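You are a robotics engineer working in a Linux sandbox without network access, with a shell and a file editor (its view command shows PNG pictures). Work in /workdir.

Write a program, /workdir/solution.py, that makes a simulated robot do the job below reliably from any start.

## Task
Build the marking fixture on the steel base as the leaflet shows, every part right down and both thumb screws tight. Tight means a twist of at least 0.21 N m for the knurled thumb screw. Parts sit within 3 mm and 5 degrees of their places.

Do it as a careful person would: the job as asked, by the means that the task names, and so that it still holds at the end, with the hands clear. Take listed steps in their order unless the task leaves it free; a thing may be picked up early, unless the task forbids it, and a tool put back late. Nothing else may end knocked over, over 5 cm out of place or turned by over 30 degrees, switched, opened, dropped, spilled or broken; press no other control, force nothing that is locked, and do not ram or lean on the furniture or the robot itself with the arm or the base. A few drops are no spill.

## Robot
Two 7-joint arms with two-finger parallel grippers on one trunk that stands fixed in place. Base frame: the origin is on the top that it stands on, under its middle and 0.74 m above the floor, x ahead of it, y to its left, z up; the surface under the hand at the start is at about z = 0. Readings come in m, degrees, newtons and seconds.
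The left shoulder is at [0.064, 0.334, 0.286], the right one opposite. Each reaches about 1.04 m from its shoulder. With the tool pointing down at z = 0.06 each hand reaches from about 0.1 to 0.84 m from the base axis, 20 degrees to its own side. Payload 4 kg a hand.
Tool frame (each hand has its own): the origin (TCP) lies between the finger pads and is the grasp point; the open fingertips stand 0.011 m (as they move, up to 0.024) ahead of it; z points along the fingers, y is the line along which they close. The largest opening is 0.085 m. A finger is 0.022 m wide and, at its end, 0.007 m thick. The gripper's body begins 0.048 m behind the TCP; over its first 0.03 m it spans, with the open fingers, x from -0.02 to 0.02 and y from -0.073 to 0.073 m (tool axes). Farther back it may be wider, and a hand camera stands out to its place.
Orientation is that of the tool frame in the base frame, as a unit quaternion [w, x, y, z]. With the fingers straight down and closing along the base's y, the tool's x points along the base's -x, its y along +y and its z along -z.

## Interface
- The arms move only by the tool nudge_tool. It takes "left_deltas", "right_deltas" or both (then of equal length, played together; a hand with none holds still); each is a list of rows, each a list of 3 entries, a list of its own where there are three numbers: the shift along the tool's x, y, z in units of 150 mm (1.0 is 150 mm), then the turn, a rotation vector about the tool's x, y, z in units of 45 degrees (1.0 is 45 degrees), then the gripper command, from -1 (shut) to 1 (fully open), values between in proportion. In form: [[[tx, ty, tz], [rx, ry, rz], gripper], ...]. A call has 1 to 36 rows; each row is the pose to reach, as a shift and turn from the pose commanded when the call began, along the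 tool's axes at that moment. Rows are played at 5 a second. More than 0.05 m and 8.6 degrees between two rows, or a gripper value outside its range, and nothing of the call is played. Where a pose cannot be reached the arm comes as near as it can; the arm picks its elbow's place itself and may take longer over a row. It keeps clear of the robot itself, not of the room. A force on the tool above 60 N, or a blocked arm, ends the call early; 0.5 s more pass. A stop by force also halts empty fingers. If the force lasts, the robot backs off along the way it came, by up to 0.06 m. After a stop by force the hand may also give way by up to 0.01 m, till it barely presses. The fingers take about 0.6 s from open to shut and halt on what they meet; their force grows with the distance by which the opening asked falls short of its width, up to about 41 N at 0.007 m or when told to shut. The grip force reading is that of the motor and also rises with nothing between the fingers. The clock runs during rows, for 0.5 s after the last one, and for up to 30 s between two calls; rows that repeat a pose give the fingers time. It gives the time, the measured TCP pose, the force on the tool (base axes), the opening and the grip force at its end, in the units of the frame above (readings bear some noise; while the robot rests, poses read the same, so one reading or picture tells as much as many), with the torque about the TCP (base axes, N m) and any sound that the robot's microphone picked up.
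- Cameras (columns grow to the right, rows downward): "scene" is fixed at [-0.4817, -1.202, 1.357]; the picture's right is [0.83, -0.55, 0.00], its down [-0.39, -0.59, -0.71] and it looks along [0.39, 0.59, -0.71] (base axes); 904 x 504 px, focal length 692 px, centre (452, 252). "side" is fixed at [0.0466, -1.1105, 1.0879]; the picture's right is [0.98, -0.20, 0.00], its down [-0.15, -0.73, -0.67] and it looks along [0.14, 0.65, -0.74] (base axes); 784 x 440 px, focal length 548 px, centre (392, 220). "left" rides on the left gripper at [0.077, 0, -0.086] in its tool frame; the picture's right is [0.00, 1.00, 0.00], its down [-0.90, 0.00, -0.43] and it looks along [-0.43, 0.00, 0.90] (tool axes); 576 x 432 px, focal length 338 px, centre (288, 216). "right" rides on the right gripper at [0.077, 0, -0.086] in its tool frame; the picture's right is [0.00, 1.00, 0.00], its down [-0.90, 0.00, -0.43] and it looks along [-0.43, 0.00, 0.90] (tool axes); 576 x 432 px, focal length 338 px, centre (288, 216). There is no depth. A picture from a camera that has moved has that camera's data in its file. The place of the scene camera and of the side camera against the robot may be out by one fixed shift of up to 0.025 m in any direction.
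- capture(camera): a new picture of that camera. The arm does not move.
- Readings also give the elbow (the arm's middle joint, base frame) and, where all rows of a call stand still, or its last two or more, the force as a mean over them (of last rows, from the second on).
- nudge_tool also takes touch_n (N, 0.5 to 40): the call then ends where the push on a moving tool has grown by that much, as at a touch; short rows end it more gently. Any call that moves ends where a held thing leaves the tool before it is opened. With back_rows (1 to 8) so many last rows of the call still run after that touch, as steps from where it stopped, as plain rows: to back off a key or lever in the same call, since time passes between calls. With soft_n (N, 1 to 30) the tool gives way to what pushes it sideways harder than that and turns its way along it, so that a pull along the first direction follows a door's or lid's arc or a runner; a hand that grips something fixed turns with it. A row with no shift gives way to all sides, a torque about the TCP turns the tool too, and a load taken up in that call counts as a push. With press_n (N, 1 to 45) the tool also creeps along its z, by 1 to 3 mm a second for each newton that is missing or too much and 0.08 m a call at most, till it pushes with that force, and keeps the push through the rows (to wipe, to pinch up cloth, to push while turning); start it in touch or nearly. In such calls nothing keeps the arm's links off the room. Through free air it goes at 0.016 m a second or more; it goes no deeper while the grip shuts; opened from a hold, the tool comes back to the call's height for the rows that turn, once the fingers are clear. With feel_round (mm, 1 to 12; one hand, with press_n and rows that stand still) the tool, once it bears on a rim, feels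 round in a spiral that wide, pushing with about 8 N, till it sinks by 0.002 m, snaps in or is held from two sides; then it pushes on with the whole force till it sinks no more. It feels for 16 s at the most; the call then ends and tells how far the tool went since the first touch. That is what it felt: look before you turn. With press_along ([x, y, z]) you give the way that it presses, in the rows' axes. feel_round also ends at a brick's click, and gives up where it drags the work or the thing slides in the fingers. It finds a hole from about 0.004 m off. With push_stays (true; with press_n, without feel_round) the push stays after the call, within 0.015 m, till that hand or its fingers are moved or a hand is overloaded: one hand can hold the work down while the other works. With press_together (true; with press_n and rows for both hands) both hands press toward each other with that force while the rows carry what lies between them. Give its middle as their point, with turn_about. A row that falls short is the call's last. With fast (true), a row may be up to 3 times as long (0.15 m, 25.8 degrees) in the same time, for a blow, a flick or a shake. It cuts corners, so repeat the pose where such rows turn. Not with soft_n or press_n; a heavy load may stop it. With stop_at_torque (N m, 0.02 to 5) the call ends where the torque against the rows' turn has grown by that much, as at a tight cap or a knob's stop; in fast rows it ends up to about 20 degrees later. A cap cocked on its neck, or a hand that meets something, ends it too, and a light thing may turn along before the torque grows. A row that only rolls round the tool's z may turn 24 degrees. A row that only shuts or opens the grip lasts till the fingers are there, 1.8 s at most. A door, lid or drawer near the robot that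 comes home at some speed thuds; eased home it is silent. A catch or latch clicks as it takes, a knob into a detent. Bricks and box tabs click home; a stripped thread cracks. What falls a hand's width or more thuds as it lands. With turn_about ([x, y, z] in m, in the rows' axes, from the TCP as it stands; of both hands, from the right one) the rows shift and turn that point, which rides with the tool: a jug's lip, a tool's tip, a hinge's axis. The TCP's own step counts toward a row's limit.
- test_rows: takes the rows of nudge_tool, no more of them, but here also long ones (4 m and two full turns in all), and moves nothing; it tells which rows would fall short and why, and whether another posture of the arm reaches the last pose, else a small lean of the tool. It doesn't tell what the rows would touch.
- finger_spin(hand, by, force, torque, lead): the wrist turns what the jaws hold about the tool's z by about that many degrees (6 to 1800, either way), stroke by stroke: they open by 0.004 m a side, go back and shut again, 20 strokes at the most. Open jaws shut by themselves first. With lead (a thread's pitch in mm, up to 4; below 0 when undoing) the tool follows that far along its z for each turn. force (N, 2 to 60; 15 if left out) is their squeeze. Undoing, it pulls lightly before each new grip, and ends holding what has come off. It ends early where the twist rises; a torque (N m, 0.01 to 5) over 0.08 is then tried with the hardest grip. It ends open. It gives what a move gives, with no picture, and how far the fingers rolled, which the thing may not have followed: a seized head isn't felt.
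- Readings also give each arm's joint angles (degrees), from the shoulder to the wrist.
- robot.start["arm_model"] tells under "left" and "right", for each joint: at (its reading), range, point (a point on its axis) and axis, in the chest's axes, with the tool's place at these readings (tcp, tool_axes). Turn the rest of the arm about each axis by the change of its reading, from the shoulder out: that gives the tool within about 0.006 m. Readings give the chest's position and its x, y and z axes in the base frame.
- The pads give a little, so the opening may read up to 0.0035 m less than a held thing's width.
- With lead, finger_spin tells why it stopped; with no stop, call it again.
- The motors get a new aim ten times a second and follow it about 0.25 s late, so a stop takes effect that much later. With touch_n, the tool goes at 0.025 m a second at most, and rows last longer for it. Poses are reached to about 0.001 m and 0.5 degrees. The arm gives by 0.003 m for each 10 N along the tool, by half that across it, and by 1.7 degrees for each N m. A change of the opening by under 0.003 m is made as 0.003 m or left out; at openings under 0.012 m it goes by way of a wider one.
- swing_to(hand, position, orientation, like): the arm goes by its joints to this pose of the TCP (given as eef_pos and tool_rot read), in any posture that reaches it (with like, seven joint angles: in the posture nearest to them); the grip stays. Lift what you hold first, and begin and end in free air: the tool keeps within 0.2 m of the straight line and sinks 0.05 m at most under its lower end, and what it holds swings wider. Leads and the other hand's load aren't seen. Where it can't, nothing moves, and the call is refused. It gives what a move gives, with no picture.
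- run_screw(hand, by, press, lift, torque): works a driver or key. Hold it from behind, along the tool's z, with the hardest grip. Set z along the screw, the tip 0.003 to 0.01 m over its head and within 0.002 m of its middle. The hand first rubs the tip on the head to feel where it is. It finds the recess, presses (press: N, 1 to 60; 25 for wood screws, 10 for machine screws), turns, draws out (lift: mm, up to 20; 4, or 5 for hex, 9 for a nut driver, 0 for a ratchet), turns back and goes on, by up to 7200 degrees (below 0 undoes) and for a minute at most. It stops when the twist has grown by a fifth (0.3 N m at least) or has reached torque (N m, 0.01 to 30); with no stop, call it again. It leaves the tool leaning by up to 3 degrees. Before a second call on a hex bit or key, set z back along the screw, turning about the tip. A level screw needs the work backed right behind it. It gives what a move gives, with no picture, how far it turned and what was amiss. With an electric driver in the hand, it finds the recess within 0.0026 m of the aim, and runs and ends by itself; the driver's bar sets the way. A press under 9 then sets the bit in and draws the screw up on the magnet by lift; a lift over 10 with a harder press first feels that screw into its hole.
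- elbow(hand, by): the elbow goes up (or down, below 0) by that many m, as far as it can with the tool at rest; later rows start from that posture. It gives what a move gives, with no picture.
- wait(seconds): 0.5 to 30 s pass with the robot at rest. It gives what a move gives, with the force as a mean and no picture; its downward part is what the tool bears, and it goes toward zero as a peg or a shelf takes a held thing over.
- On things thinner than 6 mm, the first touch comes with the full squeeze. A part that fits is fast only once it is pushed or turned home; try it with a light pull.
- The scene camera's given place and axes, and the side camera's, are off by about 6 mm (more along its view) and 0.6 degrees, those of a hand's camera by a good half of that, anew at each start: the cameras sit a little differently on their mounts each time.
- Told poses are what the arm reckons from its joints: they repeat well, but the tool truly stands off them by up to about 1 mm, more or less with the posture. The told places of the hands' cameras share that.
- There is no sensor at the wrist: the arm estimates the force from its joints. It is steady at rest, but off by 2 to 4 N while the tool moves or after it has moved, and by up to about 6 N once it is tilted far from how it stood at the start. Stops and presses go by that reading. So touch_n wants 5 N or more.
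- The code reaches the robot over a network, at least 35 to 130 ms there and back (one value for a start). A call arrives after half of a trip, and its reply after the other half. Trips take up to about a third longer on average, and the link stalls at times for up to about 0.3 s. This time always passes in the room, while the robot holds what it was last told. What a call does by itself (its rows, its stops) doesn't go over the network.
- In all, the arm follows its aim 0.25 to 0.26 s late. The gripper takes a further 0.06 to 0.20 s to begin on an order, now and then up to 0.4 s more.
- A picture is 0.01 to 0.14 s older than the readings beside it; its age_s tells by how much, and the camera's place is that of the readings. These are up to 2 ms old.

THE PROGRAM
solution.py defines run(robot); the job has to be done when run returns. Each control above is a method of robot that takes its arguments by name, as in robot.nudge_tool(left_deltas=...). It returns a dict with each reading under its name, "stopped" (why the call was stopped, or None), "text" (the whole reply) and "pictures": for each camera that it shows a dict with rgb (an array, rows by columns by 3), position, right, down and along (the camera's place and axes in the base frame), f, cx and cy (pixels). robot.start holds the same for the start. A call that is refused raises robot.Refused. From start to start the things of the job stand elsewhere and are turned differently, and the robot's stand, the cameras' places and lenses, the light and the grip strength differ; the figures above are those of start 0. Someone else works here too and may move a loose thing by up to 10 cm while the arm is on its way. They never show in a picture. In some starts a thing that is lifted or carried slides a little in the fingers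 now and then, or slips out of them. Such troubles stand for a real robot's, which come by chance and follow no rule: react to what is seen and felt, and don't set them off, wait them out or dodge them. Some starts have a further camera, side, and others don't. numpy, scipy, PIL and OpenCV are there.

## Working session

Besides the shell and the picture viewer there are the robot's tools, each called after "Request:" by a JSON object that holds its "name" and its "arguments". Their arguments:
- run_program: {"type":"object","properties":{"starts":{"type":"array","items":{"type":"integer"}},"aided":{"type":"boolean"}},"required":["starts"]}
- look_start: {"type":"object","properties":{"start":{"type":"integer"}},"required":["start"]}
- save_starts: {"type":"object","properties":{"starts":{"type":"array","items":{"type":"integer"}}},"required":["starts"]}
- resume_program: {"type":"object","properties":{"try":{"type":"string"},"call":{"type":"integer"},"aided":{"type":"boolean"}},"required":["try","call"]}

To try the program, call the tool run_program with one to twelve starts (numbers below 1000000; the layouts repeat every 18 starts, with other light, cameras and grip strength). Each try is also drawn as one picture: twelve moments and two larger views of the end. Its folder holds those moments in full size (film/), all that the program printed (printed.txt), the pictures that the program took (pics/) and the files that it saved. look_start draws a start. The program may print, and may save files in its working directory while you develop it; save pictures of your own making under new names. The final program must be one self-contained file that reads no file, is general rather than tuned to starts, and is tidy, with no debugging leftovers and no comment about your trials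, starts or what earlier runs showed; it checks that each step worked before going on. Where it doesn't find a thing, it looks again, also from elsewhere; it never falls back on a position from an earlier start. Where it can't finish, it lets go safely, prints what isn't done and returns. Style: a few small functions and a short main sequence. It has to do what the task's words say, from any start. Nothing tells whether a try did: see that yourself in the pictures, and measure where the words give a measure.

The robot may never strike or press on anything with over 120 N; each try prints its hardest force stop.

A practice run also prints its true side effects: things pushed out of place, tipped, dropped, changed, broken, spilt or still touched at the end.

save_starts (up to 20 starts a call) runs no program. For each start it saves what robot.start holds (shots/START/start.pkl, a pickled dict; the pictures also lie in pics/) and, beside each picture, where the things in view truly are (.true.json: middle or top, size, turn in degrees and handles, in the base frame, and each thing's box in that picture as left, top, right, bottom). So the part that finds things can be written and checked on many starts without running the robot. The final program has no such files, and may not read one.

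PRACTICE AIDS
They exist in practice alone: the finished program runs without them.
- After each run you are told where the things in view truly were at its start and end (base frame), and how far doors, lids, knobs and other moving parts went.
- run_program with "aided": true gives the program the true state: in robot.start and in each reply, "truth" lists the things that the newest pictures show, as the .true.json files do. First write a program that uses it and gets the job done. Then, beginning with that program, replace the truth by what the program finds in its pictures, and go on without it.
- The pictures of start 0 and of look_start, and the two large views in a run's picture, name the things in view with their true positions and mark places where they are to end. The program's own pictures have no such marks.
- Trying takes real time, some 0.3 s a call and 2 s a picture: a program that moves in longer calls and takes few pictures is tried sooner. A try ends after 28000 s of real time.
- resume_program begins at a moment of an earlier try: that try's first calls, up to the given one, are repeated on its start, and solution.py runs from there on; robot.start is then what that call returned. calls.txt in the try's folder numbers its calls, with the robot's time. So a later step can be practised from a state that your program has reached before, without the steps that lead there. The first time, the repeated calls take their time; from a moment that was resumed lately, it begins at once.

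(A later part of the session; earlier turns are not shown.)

```bash
cd /workdir && cat src/g_skills.py
```

```text
# ---------------------------------------------------------------- the work

def holds(arm, grip):
    return abs(arm.width - grip.width) < min(4 * MM, 0.6 * grip.width)


def check_hold(arm, grip):
    if not holds(arm, grip):
        raise Trouble(f"the {grip.kind.name} is not in the hand")


def go_over(bench, arm, posture):
    bench.park(bench.other(arm))
    if not bench.go(arm, posture[None]):
        arm.shun(posture)
        raise Trouble(f"the {arm.side} arm finds no clear way")


def edge_in(arm, goal):
    """Takes the tool the last stretch to the goal, slowly, and stops at a touch."""
    arm.line(goal, 5 * MM, touch_n=10)
    if length(arm.tool[:3, 3] - goal[:3, 3]) > 3 * MM:
        arm.shun(arm.angles)
        raise Trouble("something is in the hand's way")


def straddle(arm, goal):
    """Sets the wide open fingers about a thing that is just as wide: one against its edge first, then the other."""
    edge = shift(y=OPEN / 2, z=fingertip(OPEN) - 4 * MM)
    tilted = goal @ edge @ turn(x=8) @ inverse(edge)
    edge_in(arm, tilted @ shift(y=4 * MM))
    arm.line(tilted @ shift(y=-MM), 2 * MM)
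    arm.line(goal @ shift(y=-4 * MM), MM, touch_n=12)


def close_on(arm, grip, frame):
    """Brings the open hand about the part in this pose, and shuts it."""
    (straddle if grip.width == OPEN else edge_in)(arm, grip.tool(frame))
    arm.grip(0)
    check_hold(arm, grip)
    arm.load = grip


def rise(arm, balls):
    arm.line(lofted(arm.tool, balls), 0.02)


def withdraw(arm, grip):
    """Opens the hand, and takes it back and up from where it worked."""
    is_free, arm.load = arm.width < 0.4 * grip.width and arm.tool[2, 3] > LOFT + 0.02, None
    arm.grip(grip.width + SPARE)
    if not is_free:
        arm.line(arm.tool @ shift(z=-BACK), 0.02)
    rise(arm, hand_balls(arm.width))


def reach_for(bench, part, arm, grip, way):
    """Brings the open hand before the part, and takes a last look at it."""
    arm.grip(grip.width + SPARE)
    go_over(bench, arm, way.empty)
    arm.line(grip.tool(way.frame) @ shift(z=-BACK))
    seen = Thing(part.kind, way.frame)
    support = fit(seen, [bench.view(arm)], bench.scene(part), (3, 3, 0.5, 0.5, 0.5, 2))
    print("  hover", round(support, 2), ((seen.frame - way.frame)[:3, 3] / MM).round(1))  # DEV
    if support < 0.3:
        rise(arm, hand_balls(arm.width))
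        raise Trouble(f"the {part.kind.name} is not where it was")
    part.frame = seen.frame


def press_down(arm, force, shifts=np.zeros((2, 3)), **options):
    """Presses the tool straight down, while it makes these shifts."""
    goals = [pose(each) @ arm.tool for each in shifts]
    return arm.play(goals, press_n=force, press_along=(arm.tool[:3, :3].T @ -UP).tolist(), **options)


def set_in(arm, grip, goal, depth):
    """Lowers the held part to the goal, feeling for the hole of this depth where it lands on the rim."""
    rim = depth
    for width, share in ((4, 0.45), (6, 0.45), (8, 0.75)):
        arm.line(shift(z=rim + 0.015) @ grip.tool(goal), 0.02)
        check_hold(arm, grip)
        arm.line(shift(z=rim + 0.006) @ grip.tool(goal), 0.01)
        for options in ({"feel_round": width}, {}):
            r = press_down(arm, 10, **options)
            check_hold(arm, grip)
            print("  press", options, (((arm.tool @ grip.held) - goal)[:3, 3] / MM).round(1), arm.force, (r["stopped"] or "")[-90:-44])  # DEV
            height = (arm.tool @ grip.held)[2, 3] - goal[2, 3]
            if height < rim - depth + share * min(depth, 0.027):
                return
        rim = max(rim, height)  # The part may have slid down in the fingers.
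    raise Trouble(f"the {grip.kind.name} does not go in")


def set_down(arm, grip, goal):
    """Lowers the held part till it bears on what is under it."""
    arm.line(shift(z=0.03) @ grip.tool(goal), 0.02)
    arm.line(shift(z=-3 * MM) @ grip.tool(goal), 2 * MM, touch_n=8)


def carry(bench, arm, grip, way):
    """Lifts the held part and takes it over its place."""
    rise(arm, grip.balls())
    check_hold(arm, grip)
    go_over(bench, arm, way.loaded)
    check_hold(arm, grip)


def deliver(bench, part, move, put):
    """Takes the held part where the move says and puts it there; failing that back, or else straight down."""
    arm, grip = move.arm, move.grip
    place = bench.as_reckoned(arm, move.place.frame)
    for way, goal, put in ((move.place, place, put), (move.pick, part.frame, set_down)):
        try:
            if way and holds(arm, grip):
                carry(bench, arm, grip, way)
                put(arm, grip, goal)
                part.frame = goal
                return
        except Trouble as trouble:
            print(f"{part.kind.name}: {trouble}")
    if holds(arm, grip):
        arm.line(shift(z=-part.kind.solid.at(arm.tool @ grip.held).lowest()) @ arm.tool, touch_n=8)
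    print("  LOST at", (arm.tool @ grip.held)[:3, 3].round(3), "from", part.frame[:3, 3].round(3), arm.width)  # DEV
    part.frame, part.rating = pose(arm.tool[:3, 3] * (1, 1, 0)), 0


def transfer(bench, part, move, put):
    """Picks the part up, delivers it and takes the hand away."""
    reach_for(bench, part, move.arm, move.grip, move.pick)
    try:
        close_on(move.arm, move.grip, part.frame)
        bench.things.remove(part)
        deliver(bench, part, move, put)
        bench.things.append(part)
    finally:
        withdraw(move.arm, move.grip)


def pass_across(bench, part, give, take, put):
    """Takes the part to its seat by way of both hands."""
    def hand_over(giver, grip, _):
        take.arm.grip(take.grip.width + SPARE)
        if not bench.go(take.arm, take.pick.empty[None]):
            raise Trouble("the hands cannot meet")
        try:
            close_on(take.arm, take.grip, giver.tool @ grip.held)
        except Trouble:
            withdraw(take.arm, take.grip)
            raise

    transfer(bench, part, give, hand_over)
    if holds(take.arm, take.grip):
        bench.things.remove(part)
        deliver(bench, part, Move(arm=take.arm, grip=take.grip, place=take.place), put)
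        bench.things.append(part)
        withdraw(take.arm, take.grip)


def shows_seated(seated, views, scene):
    """Whether the views show the thing in this very pose, rather than standing higher or the wrong way round."""
    def support(frame, lean):
        seen = Thing(seated.kind, frame)
        share = fit(seen, views, scene, (1.5, 1.5, 4, lean, lean, 1), reach=4 * MM)
        return share, seen.middle()[2] - seated.middle()[2] < 3 * MM

    raised = [support(shift(z=height * MM) @ seated.frame, 8) for height in (5, 9, 13)]
    rivals = [share for share, is_down in raised if not is_down]
    rivals += [support(twin, 1)[0] for twin in twins(seated.kind, seated.frame)[1:] if not seated.kind.is_round]
    share, is_down = support(seated.frame, 1)
    print("  seated", len(views), round(share, 2), is_down, round(max([0, *rivals]), 2))  # DEV
    return is_down and share > max([0.5, *rivals]) - 0.02


def is_seated(bench, arm, part, seat):
    """Looks from several sides whether a part like this one is right down in the seat."""
    seated, views = Thing(part.kind, bench.as_reckoned(arm, seat)), []
    for lean in (35, 28, 20):
        views += bench.look(arm, seated.middle(), 0.24 + 0.8 * part.kind.size, lean, 2)
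        if len(views) > 1 and shows_seated(seated, views, bench.scene(part)):
            return True
    print("  NOT SEATED")  # DEV
    return False


def drag(bench, part):
    """Draws a part that leaves the fingers no room into the open, pressing on it from above."""
    move, out = dragging_move(bench, part)
    arm, start = move.arm, move.grip.tool(move.pick.frame)
    print("  DRAG", arm.side, start[:3, 3].round(3), out.round(3))  # DEV
    arm.grip(0)
    go_over(bench, arm, move.pick.empty)
    try:
        arm.line(start @ shift(z=-BACK))
        edge_in(arm, shift(z=4 * MM) @ start)
        press_down(arm, 6)
        press_down(arm, 6, np.linspace(out / 14, out, 14))
        part.frame = pose(out) @ part.frame
    finally:
        withdraw(arm, move.grip)


def advance(bench, part, seat, depth):
    """Takes the part to its seat or a step toward that, and gives the arm that carried it, if any did."""
    move, is_direct = choose_move(bench, part, seat)
    put = functools.partial(set_in, depth=depth) if is_direct else set_down
    if move.arm is None and (moves := passing_moves(bench, part, seat)):
        print("  PASS", moves[0].arm.side, round(moves[0].cost, 2), (moves[0].grip.held[:3, 3] / MM).round())  # DEV
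        pass_across(bench, part, *moves, put)
        return moves[1].arm
    if move.arm is None:
        drag(bench, part)
    elif can_carry(bench, move):
        transfer(bench, part, move, put)
        return move.arm
    return None


def mount(bench, step):
    """Finds a part for the step and seats it."""
    seat, failures = step.seat(bench.things[0].frame), 0
    for _ in range(20):
        try:
            part = bench.locate(step.kind, failures // 2)
            arm = advance(bench, part, seat, step.depth * MM)
            if arm and length((part.frame - seat)[:2, 3]) < 0.05 and is_seated(bench, arm, part, seat):
                part.frame, part.rating, part.mounted = seat, 1, True
                return part
        except Lost:
            raise
        except Trouble as trouble:
            print(f"{step.kind.name}: {trouble}")
            failures += 1
    raise Trouble(f"the {step.kind.name} could not be seated")


def spin(bench, screw, move, torque):
    """Spins the screw down, and tells whether the twist rose to this torque."""
    arm = move.arm
    reach_for(bench, screw, arm, move.grip, move.pick)
    try:
        edge_in(arm, move.grip.tool(screw.frame))
        for _ in range(3):
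            reply = arm.call(bench.robot.finger_spin, hand=arm.side, by=1000, force=15, torque=torque, lead=1.0)
            print("  spun", move.arm.side, (move.arm.tool[:3, 3] / MM).round(1), [l for l in reply["text"].split("\n") if "rolled" in l or "stop" in l or "strokes" in l])  # DEV
            if reply["stopped"]:
                return "rose to the torque" in reply["stopped"]
        return False
    finally:
        withdraw(arm, move.grip)


def tighten(bench, screw):
    """Turns the thumb screw till it is right down and tight."""
    down = shift(z=-6 * MM) @ screw.frame
    for torque in (0.3, 0.3, 0.25, 0.25):
        try:
            move = spinning_move(bench, screw)
            is_tight = spin(bench, screw, move, torque)
            if is_seated(bench, move.arm, screw, down):
                screw.frame = down
                if is_tight:
                    return
        except Trouble as trouble:
            print(f"{SCREW.name}: {trouble}")
    raise Trouble("a thumb screw could not be tightened")


def run(robot):
    bench, steps = Bench(robot), list(STEPS)
    try:
        bench.survey()
        while steps:
            part = mount(bench, steps[0])
            if part.kind is SCREW:
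                tighten(bench, part)
            steps.pop(0)
        print("The fixture is built.")
    except Trouble as trouble:
        print(f"Stopped: {trouble}. Not done: {', '.join(step.kind.name for step in steps)}.")
    for arm in bench.arms:
        with contextlib.suppress(Trouble):
            bench.go(arm, PARKED[None])
```

```bash
cd /workdir && cat src/e_bench.py src/c_things.py
```

```text
# ---------------------------------------------------------------- the bench

SURE = 0.55  # the rating from which a thing is taken to be there
FRONT_WALL, SIDE_WALL = 505, 600  # how far the walls stand from the base (mm)
WALLS = box((FRONT_WALL, 700), (-1500, 800), (0, 1500)) + box((-900, 700), (SIDE_WALL, 800), (0, 1500))
TOP = box((-900, 900), (-1500, 1500), (-200, 0))
GROUND = box((-340, 500), (-595, 595), (-1, 0))
VIEW_GAPS = (0.012, 0.012, 0.028, 0.012)  # the least room that the arm needs for a look: see Arm.gaps
SIGHTS = ((0.3, 0.42), (0.05, 0.47), (-0.17, 0.45), (0.05, 0.27), (-0.13, 0.13), (0.15, 0.12))


def is_at(thing, expected):
    return expected is not None and thing.kind is expected.kind and length(thing.middle() - expected.middle()) < 0.03


class Bench:
    """What is known of the things on the bench, and the looking that keeps it up to date."""

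    def __init__(self, robot):
        self.robot, self.arms, self.things, self.rests = robot, [Arm(robot, "left"), Arm(robot, "right")], [], {}
        self.middle, self.bases, self.leads, self.leniency = np.array([0.17, -0.17, 0]), {}, [], 0.08
        self.leaflet_zone = box((380, 900), (-500, 500), (0, 280))

    def other(self, arm):
        return self.arms[arm is self.arms[0]]

    def as_reckoned(self, arm, frame):
        """This pose as that arm reckons it, going by where it saw the base."""
        return self.bases[arm] @ inverse(self.things[0].frame) @ frame

    def loose(self, kind, least=-np.inf):
        return [thing for thing in self.things if thing.kind is kind and not thing.mounted and thing.rating >= least]

    def unmounted(self, kind):
        return kind.count - sum(thing.mounted for thing in self.things if thing.kind is kind)

    def missing(self, kind):
        return self.unmounted(kind) - len(self.loose(kind, SURE))

    def scene(self, *but):
        """All that may hide a thing."""
        sure = [thing for thing in self.things if thing.rating >= SURE or not thing.kind.holds]
        things = [thing.solid() for thing in sure if thing not in but]
        return union([MAST, ARM_FEET, WALLS.at(pose(self.middle)), *self.rests.values(), *things])

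    def room(self, *but):
        """All that an arm may run into, but for the bench top and the other arm."""
        things = [thing.solid() for thing in self.things if thing not in but]
        unseen = Solid() if self.loose(LEAFLET) else self.leaflet_zone
        return union([MAST, WALLS.at(pose(self.middle)), unseen, *self.rests.values(), *things])

    def airspace(self, arm, other_angles):
        """All that this arm has to keep clear of on its way, with the other one in that posture."""
        return self.room() + self.other(arm).solid(other_angles)

    def go(self, arm, postures, least=4 * MM):
        """Takes the arm to one of these postures, high over the bench, and tells whether it found a way."""
        balls = arm.load.balls() if arm.load else hand_balls(arm.width)
        return travel(arm, postures, self.airspace(arm, self.other(arm).angles), balls, least)

    def park(self, arm):
        if abs(arm.angles - PARKED).max() > 15 and not self.go(arm, PARKED[None]):
            raise Trouble(f"the {arm.side} arm cannot get out of the way")

    def view(self, arm):
        arm.read(self.robot.wait(seconds=0.5))
        picture = self.robot.capture(camera=arm.side)["pictures"][arm.side]
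        return View(picture, arm, np.vstack([each.balls() for each in self.arms]))

    def look(self, arm, target, distance, lean, count, rolls=slice(None)):
        """Up to so many views of the target, from different sides."""
        self.park(self.other(arm))
        if arm.opening < OPEN:
            arm.grip(OPEN)
        headings = CHANCE.uniform(0, 360) + 137.5 * np.arange(12)
        ways = [(turn(z=heading) @ turn(y=lean * share))[:3, 2] for share in (1, 0.4) for heading in headings]
        spots = target + 0.04 * np.array(ways) * (1, 1, 0)
        scene, views, taken = self.scene(*[t for t in self.things if length(t.middle() - target) < 0.02]), [], []
        for way in sorted(ways, key=lambda way: round(3 * scene.hides(target + distance * way, spots).mean())):
            if len(views) < count and all(length(way - other) > np.radians(0.8 * lean) for other in taken):
                if self.go(arm, arm.postures(aims(target + distance * way, target)[rolls])[1], VIEW_GAPS):
                    views.append(self.view(arm))
                    taken.append(way)
        return views

    def overview(self, stray=0.0):
        """Views of the whole bench; with stray, from nearer by and aimed up to so far off the usual sights."""
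        views = []
        for arm, sight in itertools.product(self.arms, SIGHTS):
            x, y = sight + CHANCE.uniform(-stray, stray, 2)
            views += self.look(arm, self.middle + (x, y * arm.sign, 0), 0.44 - stray, 15 + 100 * stray, 1)
        return views

    def close_up(self, thing, count=3):
        """Near views of the thing from several sides."""
        views, middle = [], thing.middle()
        arms = sorted(self.arms, key=lambda arm: arm.sign * (self.middle[1] - middle[1]))
        for distance, arm in itertools.product((0.22, 0.3, 0.4), arms):
            if len(views) < 2:
                views += self.look(arm, middle, distance + 0.8 * thing.kind.size, 28, count)
        return views

    def search(self, kind, views, expected=None):
        """Doubts the things of this kind that the views do not show where they were, and looks for missing ones."""
        for thing in self.loose(kind):
            if (kind.holds or not expected or thing.rating < 0.65) and witnesses(thing, views, self.scene(thing), 0.6):
                thing.rating = confirm(thing, views, self.scene(thing))
        if views and self.missing(kind):
            offset, reach = REGIONS.get(kind, WHOLE_BENCH)
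            scene = self.scene(*[thing for thing in self.loose(kind) if thing.rating < SURE])
            found = find(kind, self.missing(kind), views, scene, self.middle[:2] + offset, reach)
            for thing in found:
                thing.rating += self.leniency * is_at(thing, expected)
            sure = [thing for thing in found if thing.rating >= SURE]
            known = [old for old in self.loose(kind)
                     if all(length((old.middle() - new.middle())[:2]) > 0.015 for new in sure)]
            self.things = [thing for thing in self.things if thing not in self.loose(kind)]
            self.things += sorted(known + sure, key=lambda thing: -thing.rating)[:self.unmounted(kind)]
            self.leads += [thing for thing in found if thing not in self.things]

    def search_large(self, views, expected):
        """Finds the large things, and takes their rests to be where they are first seen."""
        self.rests.pop(LEAFLET, None)
        for kind in LARGE:
            self.search(kind, views, expected)
            for thing in self.loose(kind):
                upright = min(twins(kind, thing.frame), key=lambda frame: tilt(frame) > 90)
                self.rests.setdefault(kind, kind.rest.at(upright))
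        for plate in self.loose(PLATE, SURE):
            if self.rests[PLATE].distance(plate.solid().edges()[0]).min() < -4 * MM:
                self.rests[PLATE] = Solid()  # The plate has pushed its rest away.

    def update(self, views, expected=None):
        """Brings all that is known up to date with these views; a thing that was expected needs less proof."""
        self.search_large(views, expected)
        fixture = [thing for thing in self.things if thing.mounted and thing.kind in (BASE, PLATE)]
        others = [thing for thing in self.things if thing.mounted or thing.kind in (LEAFLET, SHIELD)]
        known = [thing.solid() for thing in others if thing not in fixture]
        known += [BOLTS.at(fixture[0].frame), *(thing.kind.marks.at(thing.frame) for thing in fixture)]
        for view in views:
            view.discount(GROUND.at(pose(self.middle)), union(known), union(thing.solid() for thing in fixture))
        for kind in SMALL:
            self.search(kind, views, expected)
            for view in views:
                view.ignore(view.covered(union(thing.solid() for thing in self.loose(kind, SURE)), 3 * MM))

    def examine(self, thing):
        """Forgets the thing, looks at its place from near by, and gives what is really there."""
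        views = self.close_up(thing)
        self.things = [other for other in self.things if other is not thing]
        self.update(views, thing)
        self.leads = [lead for lead in self.leads if not is_at(lead, thing)]
        return [other for other in self.loose(thing.kind, SURE) if is_at(other, thing)]

    def follow_leads(self, kind):
        """Looks at the likeliest places of the missing things of this kind."""
        for _ in range(4):
            leads = [thing for thing in self.loose(kind) if thing.rating < SURE]
            leads += sorted([lead for lead in self.leads if lead.kind is kind], key=lambda lead: -lead.rating)
            if leads and self.missing(kind):
                self.examine(leads[0])

    def locate(self, kind, choice):
        """A loose part of this kind, just seen from near by; one that lies on the base comes first."""
        def order(part):
            return self.things[0].solid().distance(part.middle()) > 0.04, part.middle()[1]

        for rounds in range(8):
            self.leniency = 0.08 + 0.025 * max(rounds - 1, 0)
            self.follow_leads(kind)
            if self.missing(kind) and (rounds == 0 or not self.loose(kind, SURE)):
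                self.update(self.overview(min(0.03 * rounds, 0.1)))
                self.follow_leads(kind)
            parts = sorted(self.loose(kind, SURE), key=order)
            for part in self.examine(parts[choice % len(parts)]) if parts else []:
                return part
        raise Lost(f"no {kind.name} is to be seen")

    def find_base(self):
        """Finds the steel base from above, and with it the walls; till then they are taken to be as near as can be."""
        views, balls = [], self.arms[0].balls()
        self.middle[1] = max(self.middle[1], (balls[:, 1] + balls[:, 3]).max() + MARGINS[0] - SIDE_WALL * MM)
        for arm in self.arms:
            arm.line(shift(z=max(0, 0.34 - arm.tool[2, 3])) @ arm.tool)
        for arm in 3 * self.arms:
            with contextlib.suppress(Trouble):
                views += [view for y in (-0.1, 0.05) for view in self.look(arm, np.array([0.27, y, 0]), 0.46, 12, 1)]
            found = views and find(BASE, 1, views, self.scene(), np.array([0.28, 0]), (0.2, 0.3))
            if found and found[0].rating > 0.4:
                return found[0]
        raise Trouble("the steel base is not to be seen")

    def calibrate(self, arm, base):
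        """Finds how the arm's camera is mounted, and where the base is by that arm's reckoning."""
        quarters = [slice(first, first + 3) for first in range(0, 24, 6)]
        views = [view for rolls in quarters for view in self.look(arm, self.middle, 0.3, 20, 1, rolls)]
        if len(views) < 3:
            return False
        seen = Thing(BASE, shift(z=-base.frame[2, 3]) @ base.frame)
        for reach in (12 * MM, 4 * MM):
            support = fit(seen, views, self.scene(base), (20, 20, 0.2, 0.1, 0.1, 5), reach=reach, calibrate=arm)
        self.bases[arm] = base.frame = seen.frame
        return support > 0.6

    def survey(self):
        """Finds the base, sets up the cameras on it, and finds all else."""
        base = self.find_base()
        self.middle = base.middle() * (1, 1, 0)
        self.leaflet_zone = box((200, 500), (-380, 380), (0, 280)).at(pose(self.middle))
        base.rating, base.mounted, self.things = 1, True, [base]
        views = self.overview()
        self.search(LEAFLET, views)
        for arm in self.arms:
            if not any(self.calibrate(arm, base) for _ in range(3)):
                raise Trouble(f"the {arm.side} camera gives no clear view of the base")
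        self.things, self.leads = [base], []
        self.update(views)
        for kind in LARGE:
            self.follow_leads(kind)
# ---------------------------------------------------------------- the things

# Colours as limits of log red/green, log blue/green and log brightness, each against the bench top.
STEEL = ((0.05, 0.0, -0.9), (0.37, 0.3, 3))
GREY = ((0.07, -0.03, -5), (0.42, 0.35, 3))
BRASS = ((0.0, -3, -1.5), (0.9, -0.42, 3))
WOOD = ((0.18, -0.4, -0.8), (0.68, -0.04, 1))
ORANGE = ((0.62, -3, -2), (3, -0.4, 2))
BLUE = ((-3, 0.3, -2), (-0.2, 3, 2))
COLOURS = (STEEL, GREY, BRASS, WOOD, ORANGE, BLUE)
SPINS = tuple(turn(z=angle) for angle in range(0, 360, 15))
HALF_TURNS = SPINS[::12]


@dataclass(eq=False)
class Kind:
    """A kind of thing. Its shape has its foot at the origin and z up, as it sits in the fixture."""
    name: str
    count: int
    colour: tuple
    solid: Solid
    coloured: Solid = None                            # the piece of it that has the colour
    mirrors: bool = False                             # only its upper side shows the colour
    marks: Solid = field(default_factory=Solid)       # holes and other lines on its faces
    levels: tuple = ()                                # heights (mm) at which a large thing's foot is looked for
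    twins: tuple = SPINS[:1]                          # turns that its outline hardly tells apart
    turns: tuple = SPINS                              # turns that make no difference
    holds: tuple = ()                                 # ways to grip it: see sides and ends
    resting: tuple = ()                               # tilts in which it can be set down on the bench
    rest: Solid = field(default_factory=Solid)        # what it stands on at first

    def __post_init__(self):
        self.coloured = self.coloured or self.solid
        self.is_round, self.size = self.solid.round.all(), self.solid.halves.max()


@dataclass(eq=False)
class Thing:
    kind: Kind
    frame: np.ndarray
    rating: float = 1.0
    mounted: bool = False

    def solid(self):
        return self.kind.solid.at(self.frame)

    def middle(self):
        return self.solid().middle()


def rims(radius, height, places):
    return union(rod(radius, height, height, x, y) for x, y in places)


def sides(width, low, high, *headings):
    """Holds across a part: the width between the fingers, the stretch of its axis that they may cover, and its turn."""
    return tuple((width, low, high, turn(z=heading)) for heading in headings)


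def ends(height):
    """The hold from end to end of a round part, for one that lies too near something to be held across."""
    return ((height, -8, 9, shift(z=height / 2 * MM) @ turn(x=90)),)


def either_way_up(turns, height=0):
    return turns + tuple(pose((0, 0, height * MM), (180, 0, 0)) @ each for each in turns)


def slab(width, length_, low, high, x=0, y=0):
    return box((x - width / 2, x + width / 2), (y - length_ / 2, y + length_ / 2), (low, high))


SCREW_HOLES, DOWEL_HOLES, POST_HOLES = ([(x, y), (x, -y)] for x, y in ((-28, 135), (-42, 108), (45, 120)))
SPIGOT_HOLES, PIN_HOLES = [(-28, y) for y in (70, 0, -70)], [(-8, y) for y in (41, -29, -99)]
BASE_MARKS = (rims(4.1, 18, SCREW_HOLES) + rims(6.2, 18, DOWEL_HOLES)
              + union(slab(14.4, 14.4, 18, 18, *at) for at in POST_HOLES))
PLATE_MARKS = union(rims(radius, face, places) for face in (0, 10)
                    for radius, places in ((4.2, SCREW_HOLES), (6.2, DOWEL_HOLES), (8, SPIGOT_HOLES), (5, PIN_HOLES)))
GROOVE_MOUTH = slab(8.8, 10.8, 85, 85, x=7.6)  # It counts fourfold, as little else shows the way round of a post.
CARD = slab(2, 420, 0, 297).at(pose((-0.096, 0, 0.002), (0, 27, 0)))
BOLTS = union(rod(6, 18, 21, x, y) for x in (60, -60) for y in (160, -160))
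PLATE_REST = slab(66, 12, -12, 0, y=100) + slab(66, 12, -12, 0, y=-100) + slab(12, 200, -12, -8)
SHIELD_REST = slab(56, 170, -6, 0) + slab(56, 17, 0, 13, y=76) + slab(56, 17, 0, 13, y=-76)

BASE = Kind("steel base", 1, STEEL, slab(140, 340, 0, 18), marks=BASE_MARKS, levels=(0,))
LEAFLET = Kind("leaflet", 1, STEEL, CARD + slab(193, 420, 0, 2), coloured=slab(16, 420, 0, 15, x=-88),
               levels=(0,), twins=HALF_TURNS, rest=slab(160, 410, 0, 40, x=15))
SCREW_BLOCK = Kind("screw block", 1, WOOD, slab(110, 210, 0, 16), levels=(0,))
SPIGOT_BLOCK = Kind("spigot block", 1, WOOD, slab(115, 230, 0, 16), levels=(0,))
PLATE = Kind("nest plate", 1, BLUE, slab(58, 300, 0, 10), marks=PLATE_MARKS.at(shift(x=28 * MM)),
             levels=(12, 0, 24), twins=either_way_up(HALF_TURNS), turns=SPINS[:1],
             holds=sides(58, 0, 10, 90, 270), rest=PLATE_REST)
SHIELD = Kind("beam shield", 1, ORANGE, slab(4, 232, 0, 85), levels=(6,), turns=either_way_up(HALF_TURNS, 85),
              holds=sides(4, 55, 85, 90), rest=SHIELD_REST)
POST = Kind("grooved post", 2, GREY, slab(14, 14, 0, 15) + slab(24, 20, 15, 85), mirrors=True,
            marks=union(4 * [GROOVE_MOUTH]) + slab(0, 4.6, 27, 78, x=12),
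            twins=either_way_up(SPINS[::6]), turns=SPINS[:1],
            holds=sides(20, 20, 85, 0, 180) + sides(24, 20, 85, 90, 270), resting=(0, 90))
SPIGOT = Kind("spigot", 3, STEEL, rod(7.8, 0, 10) + rod(24, 10, 20.5) + rod(22.5, 20.5, 22), mirrors=True,
              marks=rims(4, 22, [(0, 0)]), holds=sides(48, 10, 21, 0), resting=(0, 70, 90))
SCREW = Kind("thumb screw", 2, GREY, rod(3, 0, 16) + rod(7.7, 16, 29.5) + rod(13.6, 29.5, 40.3),
             holds=sides(28, 29, 40, 0) + ends(40), resting=(90,))
PIN = Kind("brass pin", 3, BRASS, rod(4.8, 0, 10) + rod(6.5, 10, 37) + rod(5.5, 37, 38),
           twins=either_way_up(SPINS[:1]), holds=sides(13, 10, 37, 0) + ends(38), resting=(0, 90))
DOWEL = Kind("dowel", 2, STEEL, rod(4.5, 0, 30) + rod(6, 1.5, 28.5), mirrors=True,
             turns=either_way_up(SPINS, 30), holds=sides(12, 2, 29, 0) + ends(30), resting=(0,))
LARGE, SMALL = (LEAFLET, SHIELD, PLATE, SPIGOT_BLOCK, SCREW_BLOCK), (POST, SPIGOT, SCREW, PIN, DOWEL)

# Where things are looked for: the middle of that region as seen from the base, and how far it reaches.
WHOLE_BENCH = ((0.08, 0), (0.415, 0.59))
REGIONS = {LEAFLET: ((0.3, 0), (0.12, 0.15)), SCREW_BLOCK: ((0.08, -0.3), (0.42, 0.3))}


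@dataclass
class Step:
    """A part's place on the base: where (mm), its foot's height there, how deep it goes in, and its heading."""
    kind: Kind
    place: tuple
    foot: float
    depth: float
    heading: float = 0

    def seat(self, base):
        return base @ pose(np.array([*self.place, self.foot]) * MM, (0, 0, self.heading))


STEPS = ([Step(DOWEL, at, 3, 15) for at in DOWEL_HOLES] + [Step(PLATE, (-28, 0), 18, 15)]
         + [Step(SCREW, at, 18, 10) for at in SCREW_HOLES] + [Step(SPIGOT, at, 18, 10) for at in SPIGOT_HOLES]
         + [Step(PIN, at, 18, 10) for at in PIN_HOLES]
         + [Step(POST, POST_HOLES[0], 3, 15, -90), Step(POST, POST_HOLES[1], 3, 15, 90), Step(SHIELD, (45, 0), 30, 58)])
```

```bash
cd /workdir && cat src/d_vision.py
```

```text
# ---------------------------------------------------------------- seeing

FLOORS = (0.016, 0.018, 0.028)  # the tops of the blocks, of the base and of the plate on it


def disc(width):
    return cv2.getStructuringElement(cv2.MORPH_ELLIPSE, (2 * int(width / 2) + 1,) * 2)


class View:
    """A picture from a hand's camera: its colours, and which of its pixels the robot itself leaves free."""

    def __init__(self, picture, arm, robot_balls):
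        self.arm, self.focal = arm, picture["f"]
        self.middle = np.array([picture["cx"], picture["cy"]]) - 0.5
        self.told = pose(picture["position"], rotvec(np.array([picture[k] for k in ("right", "down", "along")]).T))
        self.rgb = cv2.GaussianBlur(picture["rgb"].astype(np.float32), (0, 0), 0.7)
        red, green, blue = np.moveaxis(np.log(self.rgb + 4), -1, 0)
        tint = np.dstack([red - green, blue - green, green])
        is_bench = (tint[..., 0] < -0.12) & (tint[..., 1] < -0.05) & (green > 3.7)
        bench = tint[is_bench & (green > 4)]
        if len(bench) > 5000:
            arm.bench_tint = np.median(bench[bench[:, 0] < np.percentile(bench[:, 0], 20) + 0.07], axis=0)
        tint -= arm.bench_tint
        sheen = cv2.blur(np.dstack([tint[..., :2], np.ones_like(green)]) * is_bench[..., None], (81, 81))
        tint[..., :2] -= sheen[..., :2] / (sheen[..., 2:] + 0.05)
        self.masks = {colour: cv2.inRange(tint, *colour) for colour in COLOURS}
        free = np.full(green.shape, 255, np.uint8)
        free[-12:] = 0
        for pixel, depth, radius in zip(*self.project(robot_balls[:, :3]), robot_balls[:, 3]):
            if depth > 0.03:
                cv2.circle(free, pixel.astype(int).tolist(), int(self.focal * (1.1 * radius + 2 * MM) / depth), 0, -1)
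        self.free = cv2.morphologyEx(free, cv2.MORPH_OPEN, np.ones((25, 25)))
        self.telling = dict.fromkeys(self.masks, self.free)

    @property
    def camera(self):
        return self.told @ pose(self.arm.mount_error[:3], np.degrees(self.arm.mount_error[3:]))

    @property
    def eye(self):
        return self.told[:3, 3] + self.told[:3, :3] @ self.arm.mount_error[:3]

    def project(self, points):
        """The pixels and the depths of these points."""
        camera = self.camera
        local = (points - camera[:3, 3]) @ camera[:3, :3]
        return self.middle + self.focal * local[..., :2] / np.maximum(local[..., 2:], 1e-3), local[..., 2]

    def sample(self, points, *images):
        """Each image's values where these points lie in it; 0 beyond its borders."""
        pixels = self.project(points.reshape(-1, 3))[0].astype(np.float32)
        rows = np.resize(pixels, (len(pixels) // 256 + 1, 256, 2))
        values = [cv2.remap(image, rows, None, cv2.INTER_LINEAR).reshape(-1, *image.shape[2:]) for image in images]
        return [each[:len(pixels)].reshape(points.shape[:-1] + each.shape[1:]) for each in values]

    def sees(self, points, scene):
        seen = self.sample(points, self.free)[0] == 255
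        seen[seen] = ~scene.hides(self.eye, points[seen])
        return seen

    def votes(self, colour, points):
        """For each point: whether its pixel has this colour, and whether it tells anything."""
        has, tells = self.sample(points, self.masks[colour], self.telling[colour])
        return np.stack([np.minimum(has, tells), tells], -1) / np.float32(255)

    def covered(self, solid, grow):
        """The pixels that show this solid, grown by so much."""
        rows, columns = self.free.shape
        pixels = np.dstack(np.meshgrid(np.arange(1.5, columns, 4), np.arange(1.5, rows, 4)))
        rays = np.dstack([(pixels - self.middle) / self.focal, np.ones(pixels.shape[:2])])
        points = apply(self.camera, 3 * rays.reshape(-1, 3))
        hidden = np.array([solid.hides(self.eye, some, grow) for some in np.split(points, 4)], np.uint8)
        return cv2.resize(255 * hidden.reshape(pixels.shape[:2]), (columns, rows), interpolation=cv2.INTER_NEAREST)

    def ignore(self, pixels, colours=COLOURS):
        self.telling.update({colour: self.telling[colour] & ~pixels for colour in colours})

    def discount(self, ground, known, fixture):
        """Leaves out what is known or off the ground; on the fixture, grey counts only within a new outline."""
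        known, pixel = self.covered(known, 4 * MM), length(self.eye - fixture.middle()) / self.focal
        self.ignore(known | ~self.covered(ground, 0))
        self.ignore(self.covered(MAST + ARM_FEET, 3 * MM), (STEEL, GREY))
        shades = np.log(self.rgb[..., 1] + 20)
        sharp = cv2.inRange(cv2.morphologyEx(shades, cv2.MORPH_GRADIENT, disc(3)), 0.09, 9) & self.free & ~known
        middles, ways = fixture.lines(self.eye)
        dashes = np.linspace((-1, -0.9), (0.9, 1), 20)[..., None] * ways[:, None, None]
        pixels, depths = self.project(middles[:, None, None] + dashes)
        cv2.polylines(sharp, pixels[depths.min(-1) > 0.05].astype(np.int32), False, 0, int(4 * MM / pixel) + 4)
        sharp = cv2.morphologyEx(sharp, cv2.MORPH_OPEN, np.ones((2, 2)))
        counts = cv2.morphologyEx(sharp, cv2.MORPH_CLOSE, disc(0.04 / pixel)) | ~self.covered(fixture, 4 * MM)
        self.masks.update({colour: self.masks[colour] & counts for colour in (STEEL, GREY)})


def coloured_share(colour, points, middles, views, scene):
    """For rows of points, each about one of the middles: how much the views agree that they have this colour."""
    sums = np.zeros(points.shape[:-1] + (2,), np.float32)
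    for view in views:
        seen = view.sees(middles, scene)
        sums[seen] += view.votes(colour, points[seen])
    return (sums[..., 0] / (sums[..., 1] + 0.2)) ** 1.5


def probes(kind, frame):
    """Points where the kind shows its colour in this pose, and as many in a band around them."""
    solid, chance = kind.coloured.at(frame), np.random.default_rng(0)
    sizes = solid.halves.prod(1) ** (1 if kind.mirrors else 0.5)
    which = chance.choice(len(sizes), 1500, p=sizes / sizes.sum())
    inner = apply(solid.frames[which], (solid.halves[which] * chance.uniform(-1, 1, (1500, 3)))[:, None])[:, 0]
    inner = inner[solid.distance(inner) < 0]
    if kind.mirrors:
        inner = inner[~solid.hides(10 * UP, inner + 3 * MM * UP, 0)]
    band = 4 * MM + solid.halves.max() / 12
    around = np.resize(inner, (500, 3)) + band * unit(chance.normal(size=(500, 3)) * (1, 1, 0))
    outer = around[~solid.hides(10 * UP, around - 0.1 * UP, band / 3)]
    return np.array([np.resize(inner, (48, 3)), np.resize(outer, (48, 3))])


def sweep(kind, stances, places, views, scene):
    """For each stance at each place: how well the kind's colour fills its shape and ends there."""
    scores = []
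    for stance in stances:
        points = probes(kind, stance)
        middles = points[0].mean(0) + places
        inside, around = coloured_share(kind.colour, points + places[:, None, None], middles, views, scene).mean(-1).T
        scores.append(inside - around)
    return np.array(scores)


def match(thing, view, scene, reach):
    """Looks for edges in the view within reach of the thing's own.

    Gives the points in view, the way across each, how far off an edge shows, how strongly, and a pixel's size."""
    points, ways = (thing.kind.solid + thing.kind.marks).at(thing.frame).edges(view.eye)
    across = np.cross(unit(points - view.eye), ways)
    seen = view.sees(points, scene + thing.solid()) & (length(across) > 0.15)
    points, across = points[seen], unit(across[seen])
    pixel = length(thing.frame[:3, 3] - view.eye) / view.focal
    count = int(4 * max(reach / pixel, 1.5)) + 3
    steps = np.arange(-count, count + 1) * pixel / 4
    samples = points[:, None] + steps[:, None] * across[:, None]
    rgb, mask, free = view.sample(samples, view.rgb, view.masks[thing.kind.colour], view.free)
    colours = np.dstack([rgb, 0.1 * mask])
    slopes = length(colours[:, 6:] - colours[:, :-6]) / (15 + 0.1 * colours.mean((1, 2)))[:, None]
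    peaks = np.minimum(slopes[:, 1:-1], 1) * (slopes[:, 1:-1] >= np.maximum(slopes[:, 2:], slopes[:, :-2]))
    best = (np.sqrt(peaks) * (1 - 0.6 * (steps[4:-4] / steps[-4]) ** 2)).argmax(1)
    strength, free = peaks[np.arange(len(best)), best], free.min(1) == 255
    return points[free], across[free], steps[4:-4][best][free], strength[free], pixel


def motion(points, across, frame):
    """How far each point moves across its edge for small shifts along the frame's axes and turns about them."""
    return np.hstack([across @ frame[:3, :3], np.cross(points - frame[:3, 3], across) @ frame[:3, :3]])


def fit(thing, views, scene, slack, reach=5 * MM, calibrate=None):
    """Moves the thing till its edges lie on those in the views, and tells which share of them does.

    Slack is how far it may be off along x, y and z (mm) and about them (degrees).
    With an arm to calibrate, the way that its camera is mounted is fitted too."""
    mount_slack = np.repeat((3 * MM, 0.007) if calibrate else (1e-9, 1e-9), 3)
    stiffness = np.r_[np.multiply(slack[:3], MM), np.radians(slack[3:]), mount_slack] ** -2
    change, start = np.r_[np.zeros(6), calibrate.mount_error if calibrate else np.zeros(6)], thing.frame
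    pivot = pose(thing.middle())
    for reach in reach * np.array([1, 0.8, 0.6, 0.4, 0.3, 0.2, 0.2]):
        matches = []
        for view in views:
            points, across, off, strength, pixel = match(thing, view, scene, reach)
            slopes = np.hstack([motion(points, across, pivot), -motion(points, across, view.told)])
            matches.append((slopes / pixel, off / pixel, strength, np.full(len(off), pixel)))
        rows, offs, strengths, pixels = (np.concatenate(each) for each in zip(*matches))
        step, spread = np.zeros(12), np.maximum(0.4 * reach / pixels, 0.5)
        for _ in range(6):
            weighted = rows.T * strengths / (spread ** 2 + (rows @ step - offs) ** 2) / 4
            step = np.linalg.solve(weighted @ rows + np.diag(stiffness), weighted @ offs - stiffness * change)
        change += step
        thing.frame = pivot @ pose(change[:3], np.degrees(change[3:6])) @ inverse(pivot) @ start
        if calibrate:
            calibrate.mount_error = change[6:]
    return (strengths * (abs(rows @ step - offs) < np.maximum(1, 0.7 * MM / pixels))).sum() / (len(offs) + 10)


def leanings(kind, tilts, stride, lift=0.0):
    """Poses of a part that rests over the origin, leaning by these angles to all sides."""
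    poses = []
    for lean in tilts:
        count = 1 + int((np.sin(np.radians(lean)) if kind.is_round else 1) * 359 / stride)
        for heading in np.arange(count) * 360 / count:
            frame = turn(z=heading) @ turn(y=lean)
            poses.append(shift(*-kind.coloured.at(frame).middle()[:2], lift - kind.solid.at(frame).lowest()) @ frame)
    return poses


def grid(middle, reach, stride, scene=Solid()):
    """Places about the middle, on the bench or on the flat things of the scene."""
    lows, highs = middle[:2] - np.array(reach), middle[:2] + np.array(reach) + stride / 2
    xs, ys = (np.arange(low, high, stride) for low, high in zip(lows, highs))
    flat = np.dstack(np.meshgrid(xs, ys, [0.0])).reshape(-1, 3)
    heights = np.max([height * (scene.distance(flat + (height - MM) * UP) < 0) for height in FLOORS], 0)
    return flat + heights[:, None] * UP


def colour_match(thing, views, scene):
    """The share of the thing's outline that has its colour in the views, less that share just beside it."""
    (inner, outer), sums = probes(thing.kind, thing.frame), np.zeros((2, 2))
    for view in views:
        for total, points in zip(sums, (inner, outer[~thing.solid().hides(view.eye, 2 * outer - view.eye, MM)])):
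            total += view.votes(thing.kind.colour, points[view.sees(points, scene)]).sum(0)
    return sums[0, 0] / (sums[0, 1] + 10) - sums[1, 0] / (sums[1, 1] + 5)


def upturned(kind, frame):
    """The same pose, with a round part's x axis in the upright plane through its own axis."""
    return frame @ turn(z=np.degrees(np.arctan2(frame[2, 1], frame[2, 0]))) if kind.is_round else frame


def straighten(thing):
    """Takes the thing to stand or lie straight if it nearly does, and tells whether it does."""
    axes = upturned(thing.kind, thing.frame)[:3, :3].T
    top = max([*axes, *-axes], key=lambda axis: axis[2])
    lean = np.cross(top, UP)
    radius = length(thing.kind.solid.edges()[0] - thing.kind.solid.middle()).max()
    is_straight = length(lean) < max(2.5 * MM / radius, 0.04)
    if is_straight:
        thing.frame = turned_about(thing.middle(), np.degrees(lean)) @ thing.frame
    return is_straight


def settle(thing, scene):
    """Lets the thing rest on what is under it, unless it stands in a hole."""
    gap = min(thing.solid().lowest(), scene.distance(thing.solid().edges()[0]).min())
    if gap > -4.5 * MM:
        thing.frame = shift(z=-gap) @ thing.frame
    return gap > -4.5 * MM


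def rate(thing, views, scene):
    """Fits the thing, and rates it by its edges, its colour and how likely its pose is."""
    kind, is_straight = thing.kind, True
    if not kind.is_round:
        support = fit(thing, views, scene, (30, 30, 3, 0.1, 0.1, 10), reach=3 * MM + kind.size / 12)
    if kind.holds:
        fit(thing, views, scene, (5, 5, 3, 10, 10, 10))
        is_straight = straighten(thing)
        sink = 0.05 if not kind.levels and settle(thing, scene) else 3
        lean = 0.1 if is_straight else 2
        support = fit(thing, views, scene, (5, 5, sink, lean, lean, 10), reach=4 * MM)
    core = (thing.solid().edges()[0] + thing.middle()) / 2
    buried = (scene.distance(core[core[:, 2] > thing.middle()[2]]) < -MM).mean()
    sunk = max(0, -thing.solid().lowest() / MM - 2) / 20
    is_toppled = kind not in (SCREW, PLATE) and min(tilt(thing.frame @ each) for each in kind.turns) > 60
    odd = 0.05 * (not is_straight) + 0.05 * is_toppled + 0.08 * (len(views) < 2)
    colour = colour_match(thing, views, scene)
    thing.dbg = (round(float(support), 2), round(float(colour), 2), round(float(buried + sunk), 2))  # DEV
    thing.rating = (support + colour) / 2 - buried - sunk - odd
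    return thing.rating


def witnesses(thing, views, scene, share):
    """The nearest few views that show at least this share of the thing."""
    points = probes(thing.kind, thing.frame)[0]
    views = [view for view in views if view.sees(points, scene).mean() > share]
    return sorted(views, key=lambda view: length(view.eye - points.mean(0)))[:5]


def confirm(thing, views, scene):
    """How well the views show the thing where it is thought to be."""
    trial, views = Thing(thing.kind, thing.frame), witnesses(thing, views, scene, 0.3)
    if not views:
        return 0
    return (fit(trial, views, scene, (2, 2, 1, 1, 1, 1), reach=3 * MM) + colour_match(trial, views, scene)) / 2


def twins(kind, frame):
    middle = kind.coloured.middle()
    return [frame @ turned_about(middle, rotvec(twin)) for twin in kind.twins]


def guesses(kind, frame, views, scene):
    """The poses that a match of the kind's colour at about this pose may stand for."""
    if not kind.is_round:
        slides = kind.size * np.array([0, 0.2, -0.2] if kind.levels else [0])
        return [twin @ shift(y=slide) for twin in twins(kind, frame) for slide in slides]
    places, chosen = grid(kind.coloured.at(frame).middle(), 9 * MM, 3 * MM, scene), []
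    for stances in [leanings(kind, [lean], 20) for lean in range(0, 181, 30)] + [leanings(kind, [0], 30, -0.012)]:
        scores = sweep(kind, stances, places, views, scene)
        best = np.argsort(-scores.max(1))
        for index in [best[0], *[i for i in best if stances[i][:3, 2] @ stances[best[0]][:3, 2] < 0.8][:1]]:
            chosen.append(pose(places[scores[index].argmax()]) @ stances[index])
    return chosen


def identify(kind, frame, views, scene):
    """The thing that a match of its colour at about this pose most likely stands for."""
    def best(frames, count):
        return sorted((Thing(kind, each) for each in frames), key=lambda thing: -rate(thing, views, scene))[:count]

    views = witnesses(Thing(kind, frame), views, scene, 0.3)
    if not views:
        return Thing(kind, frame, 0)
    things = best(guesses(kind, frame, views, scene), 4)
    if things[0].rating > 0.3 and kind.holds:
        things = best([thing.frame for thing in things], 1)
        things = best(twins(kind, things[0].frame), 1)
    return things[0]


def likely_places(kind, stances, places, views, scene):
    """Those of the places where the kind's colour shows at the height that it would have in one of the stances."""
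    heights = np.unique([probes(kind, stance)[0][:, 2].mean().round(3) for stance in stances[::len(stances) // 5]])
    points = places[:, None] + heights[:, None] * UP
    points = points[np.any([view.votes(kind.colour, points)[..., 0].any(1) for view in views], 0)]
    shares = [coloured_share(kind.colour, some, some[:, -1], views, scene) for some in np.array_split(points, 10)]
    return points[np.concatenate(shares).max(1) > 0.3, 0] - heights[0] * UP


def fallen(kind, views, scene):
    """Flat things of this kind in any pose: with their corners on those of a patch of their colour in a view."""
    (frame,), (half,) = kind.solid.frames, kind.solid.halves
    face = np.insert([(1, 1), (1, -1), (-1, -1), (-1, 1)], half.argmin(), 0, 1) * half + frame[:3, 3]
    things = []
    for view in views:
        patches = cv2.findContours(view.masks[kind.colour] & view.free, cv2.RETR_EXTERNAL, cv2.CHAIN_APPROX_SIMPLE)[0]
        for patch in [patch for patch in patches if cv2.contourArea(patch) > 1500 and len(cv2.convexHull(patch)) > 4]:
            corners = (cv2.approxPolyN(patch.astype(np.float32), 4).reshape(4, 2) - view.middle) / view.focal
            for first, way in itertools.product((0, 1), (1, -1)):
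                ordered = np.roll(corners[::way], first, 0)
                _, turning, place = cv2.solvePnP(face, ordered, np.eye(3), None, flags=cv2.SOLVEPNP_SQPNP)
                things.append(Thing(kind, view.camera @ pose(place[:, 0], np.degrees(turning[:, 0]))))
    things = [thing for thing in things if abs(thing.middle()[2] - 0.04) < 0.08 and tilt(thing.frame) < 135]
    things = sorted(things, key=lambda thing: -colour_match(thing, views, scene))[:3]
    for thing in things:
        fit(thing, views, scene, (15, 15, 15, 10, 10, 10), reach=0.015)
    return [identify(kind, thing.frame, views, scene) for thing in things]


def distinct(things):
    """The likely ones of these things, the surest first, without those that lie in a surer one."""
    kept = []
    for thing in sorted(things, key=lambda thing: -thing.rating):
        surer = union(other.solid() for other in kept)
        if thing.rating > 0.3 and surer.distance(probes(thing.kind, thing.frame)[0]).min() > 0:
            kept.append(thing)
    return kept


def find(kind, wanted, views, scene, middle, reach):
    """The things of this kind that the views seem to show within reach of the middle, the surest first."""
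    stride = 3 * MM + kind.coloured.halves.max() / 30
    if kind.levels:
        stances = [stance for level in kind.levels for stance in leanings(kind, [0], 4, level * MM)[:45]]
    else:
        stances = leanings(kind, (0, 90), 30) + leanings(kind, [0], 30, -0.012)
    places = likely_places(kind, stances, grid(middle, reach, stride, Solid() if kind.levels else scene), views, scene)
    scores, found = sweep(kind, stances, places, views, scene), []
    for _ in range(wanted + (2 if kind.levels else 7)):
        if (scores > 0.2).any() and sum(thing.rating > 0.7 for thing in found) < wanted:
            stance, place = np.unravel_index(scores.argmax(), scores.shape)
            found = distinct(found + [identify(kind, pose(places[place]) @ stances[stance], views, scene)])
            scores[:, length((places - places[place])[:, :2]) < 5 * stride] = 0
    if kind.levels and kind.holds and all(thing.rating < 0.75 for thing in found):
        found = distinct(found + fallen(kind, views, scene))
    return found
```

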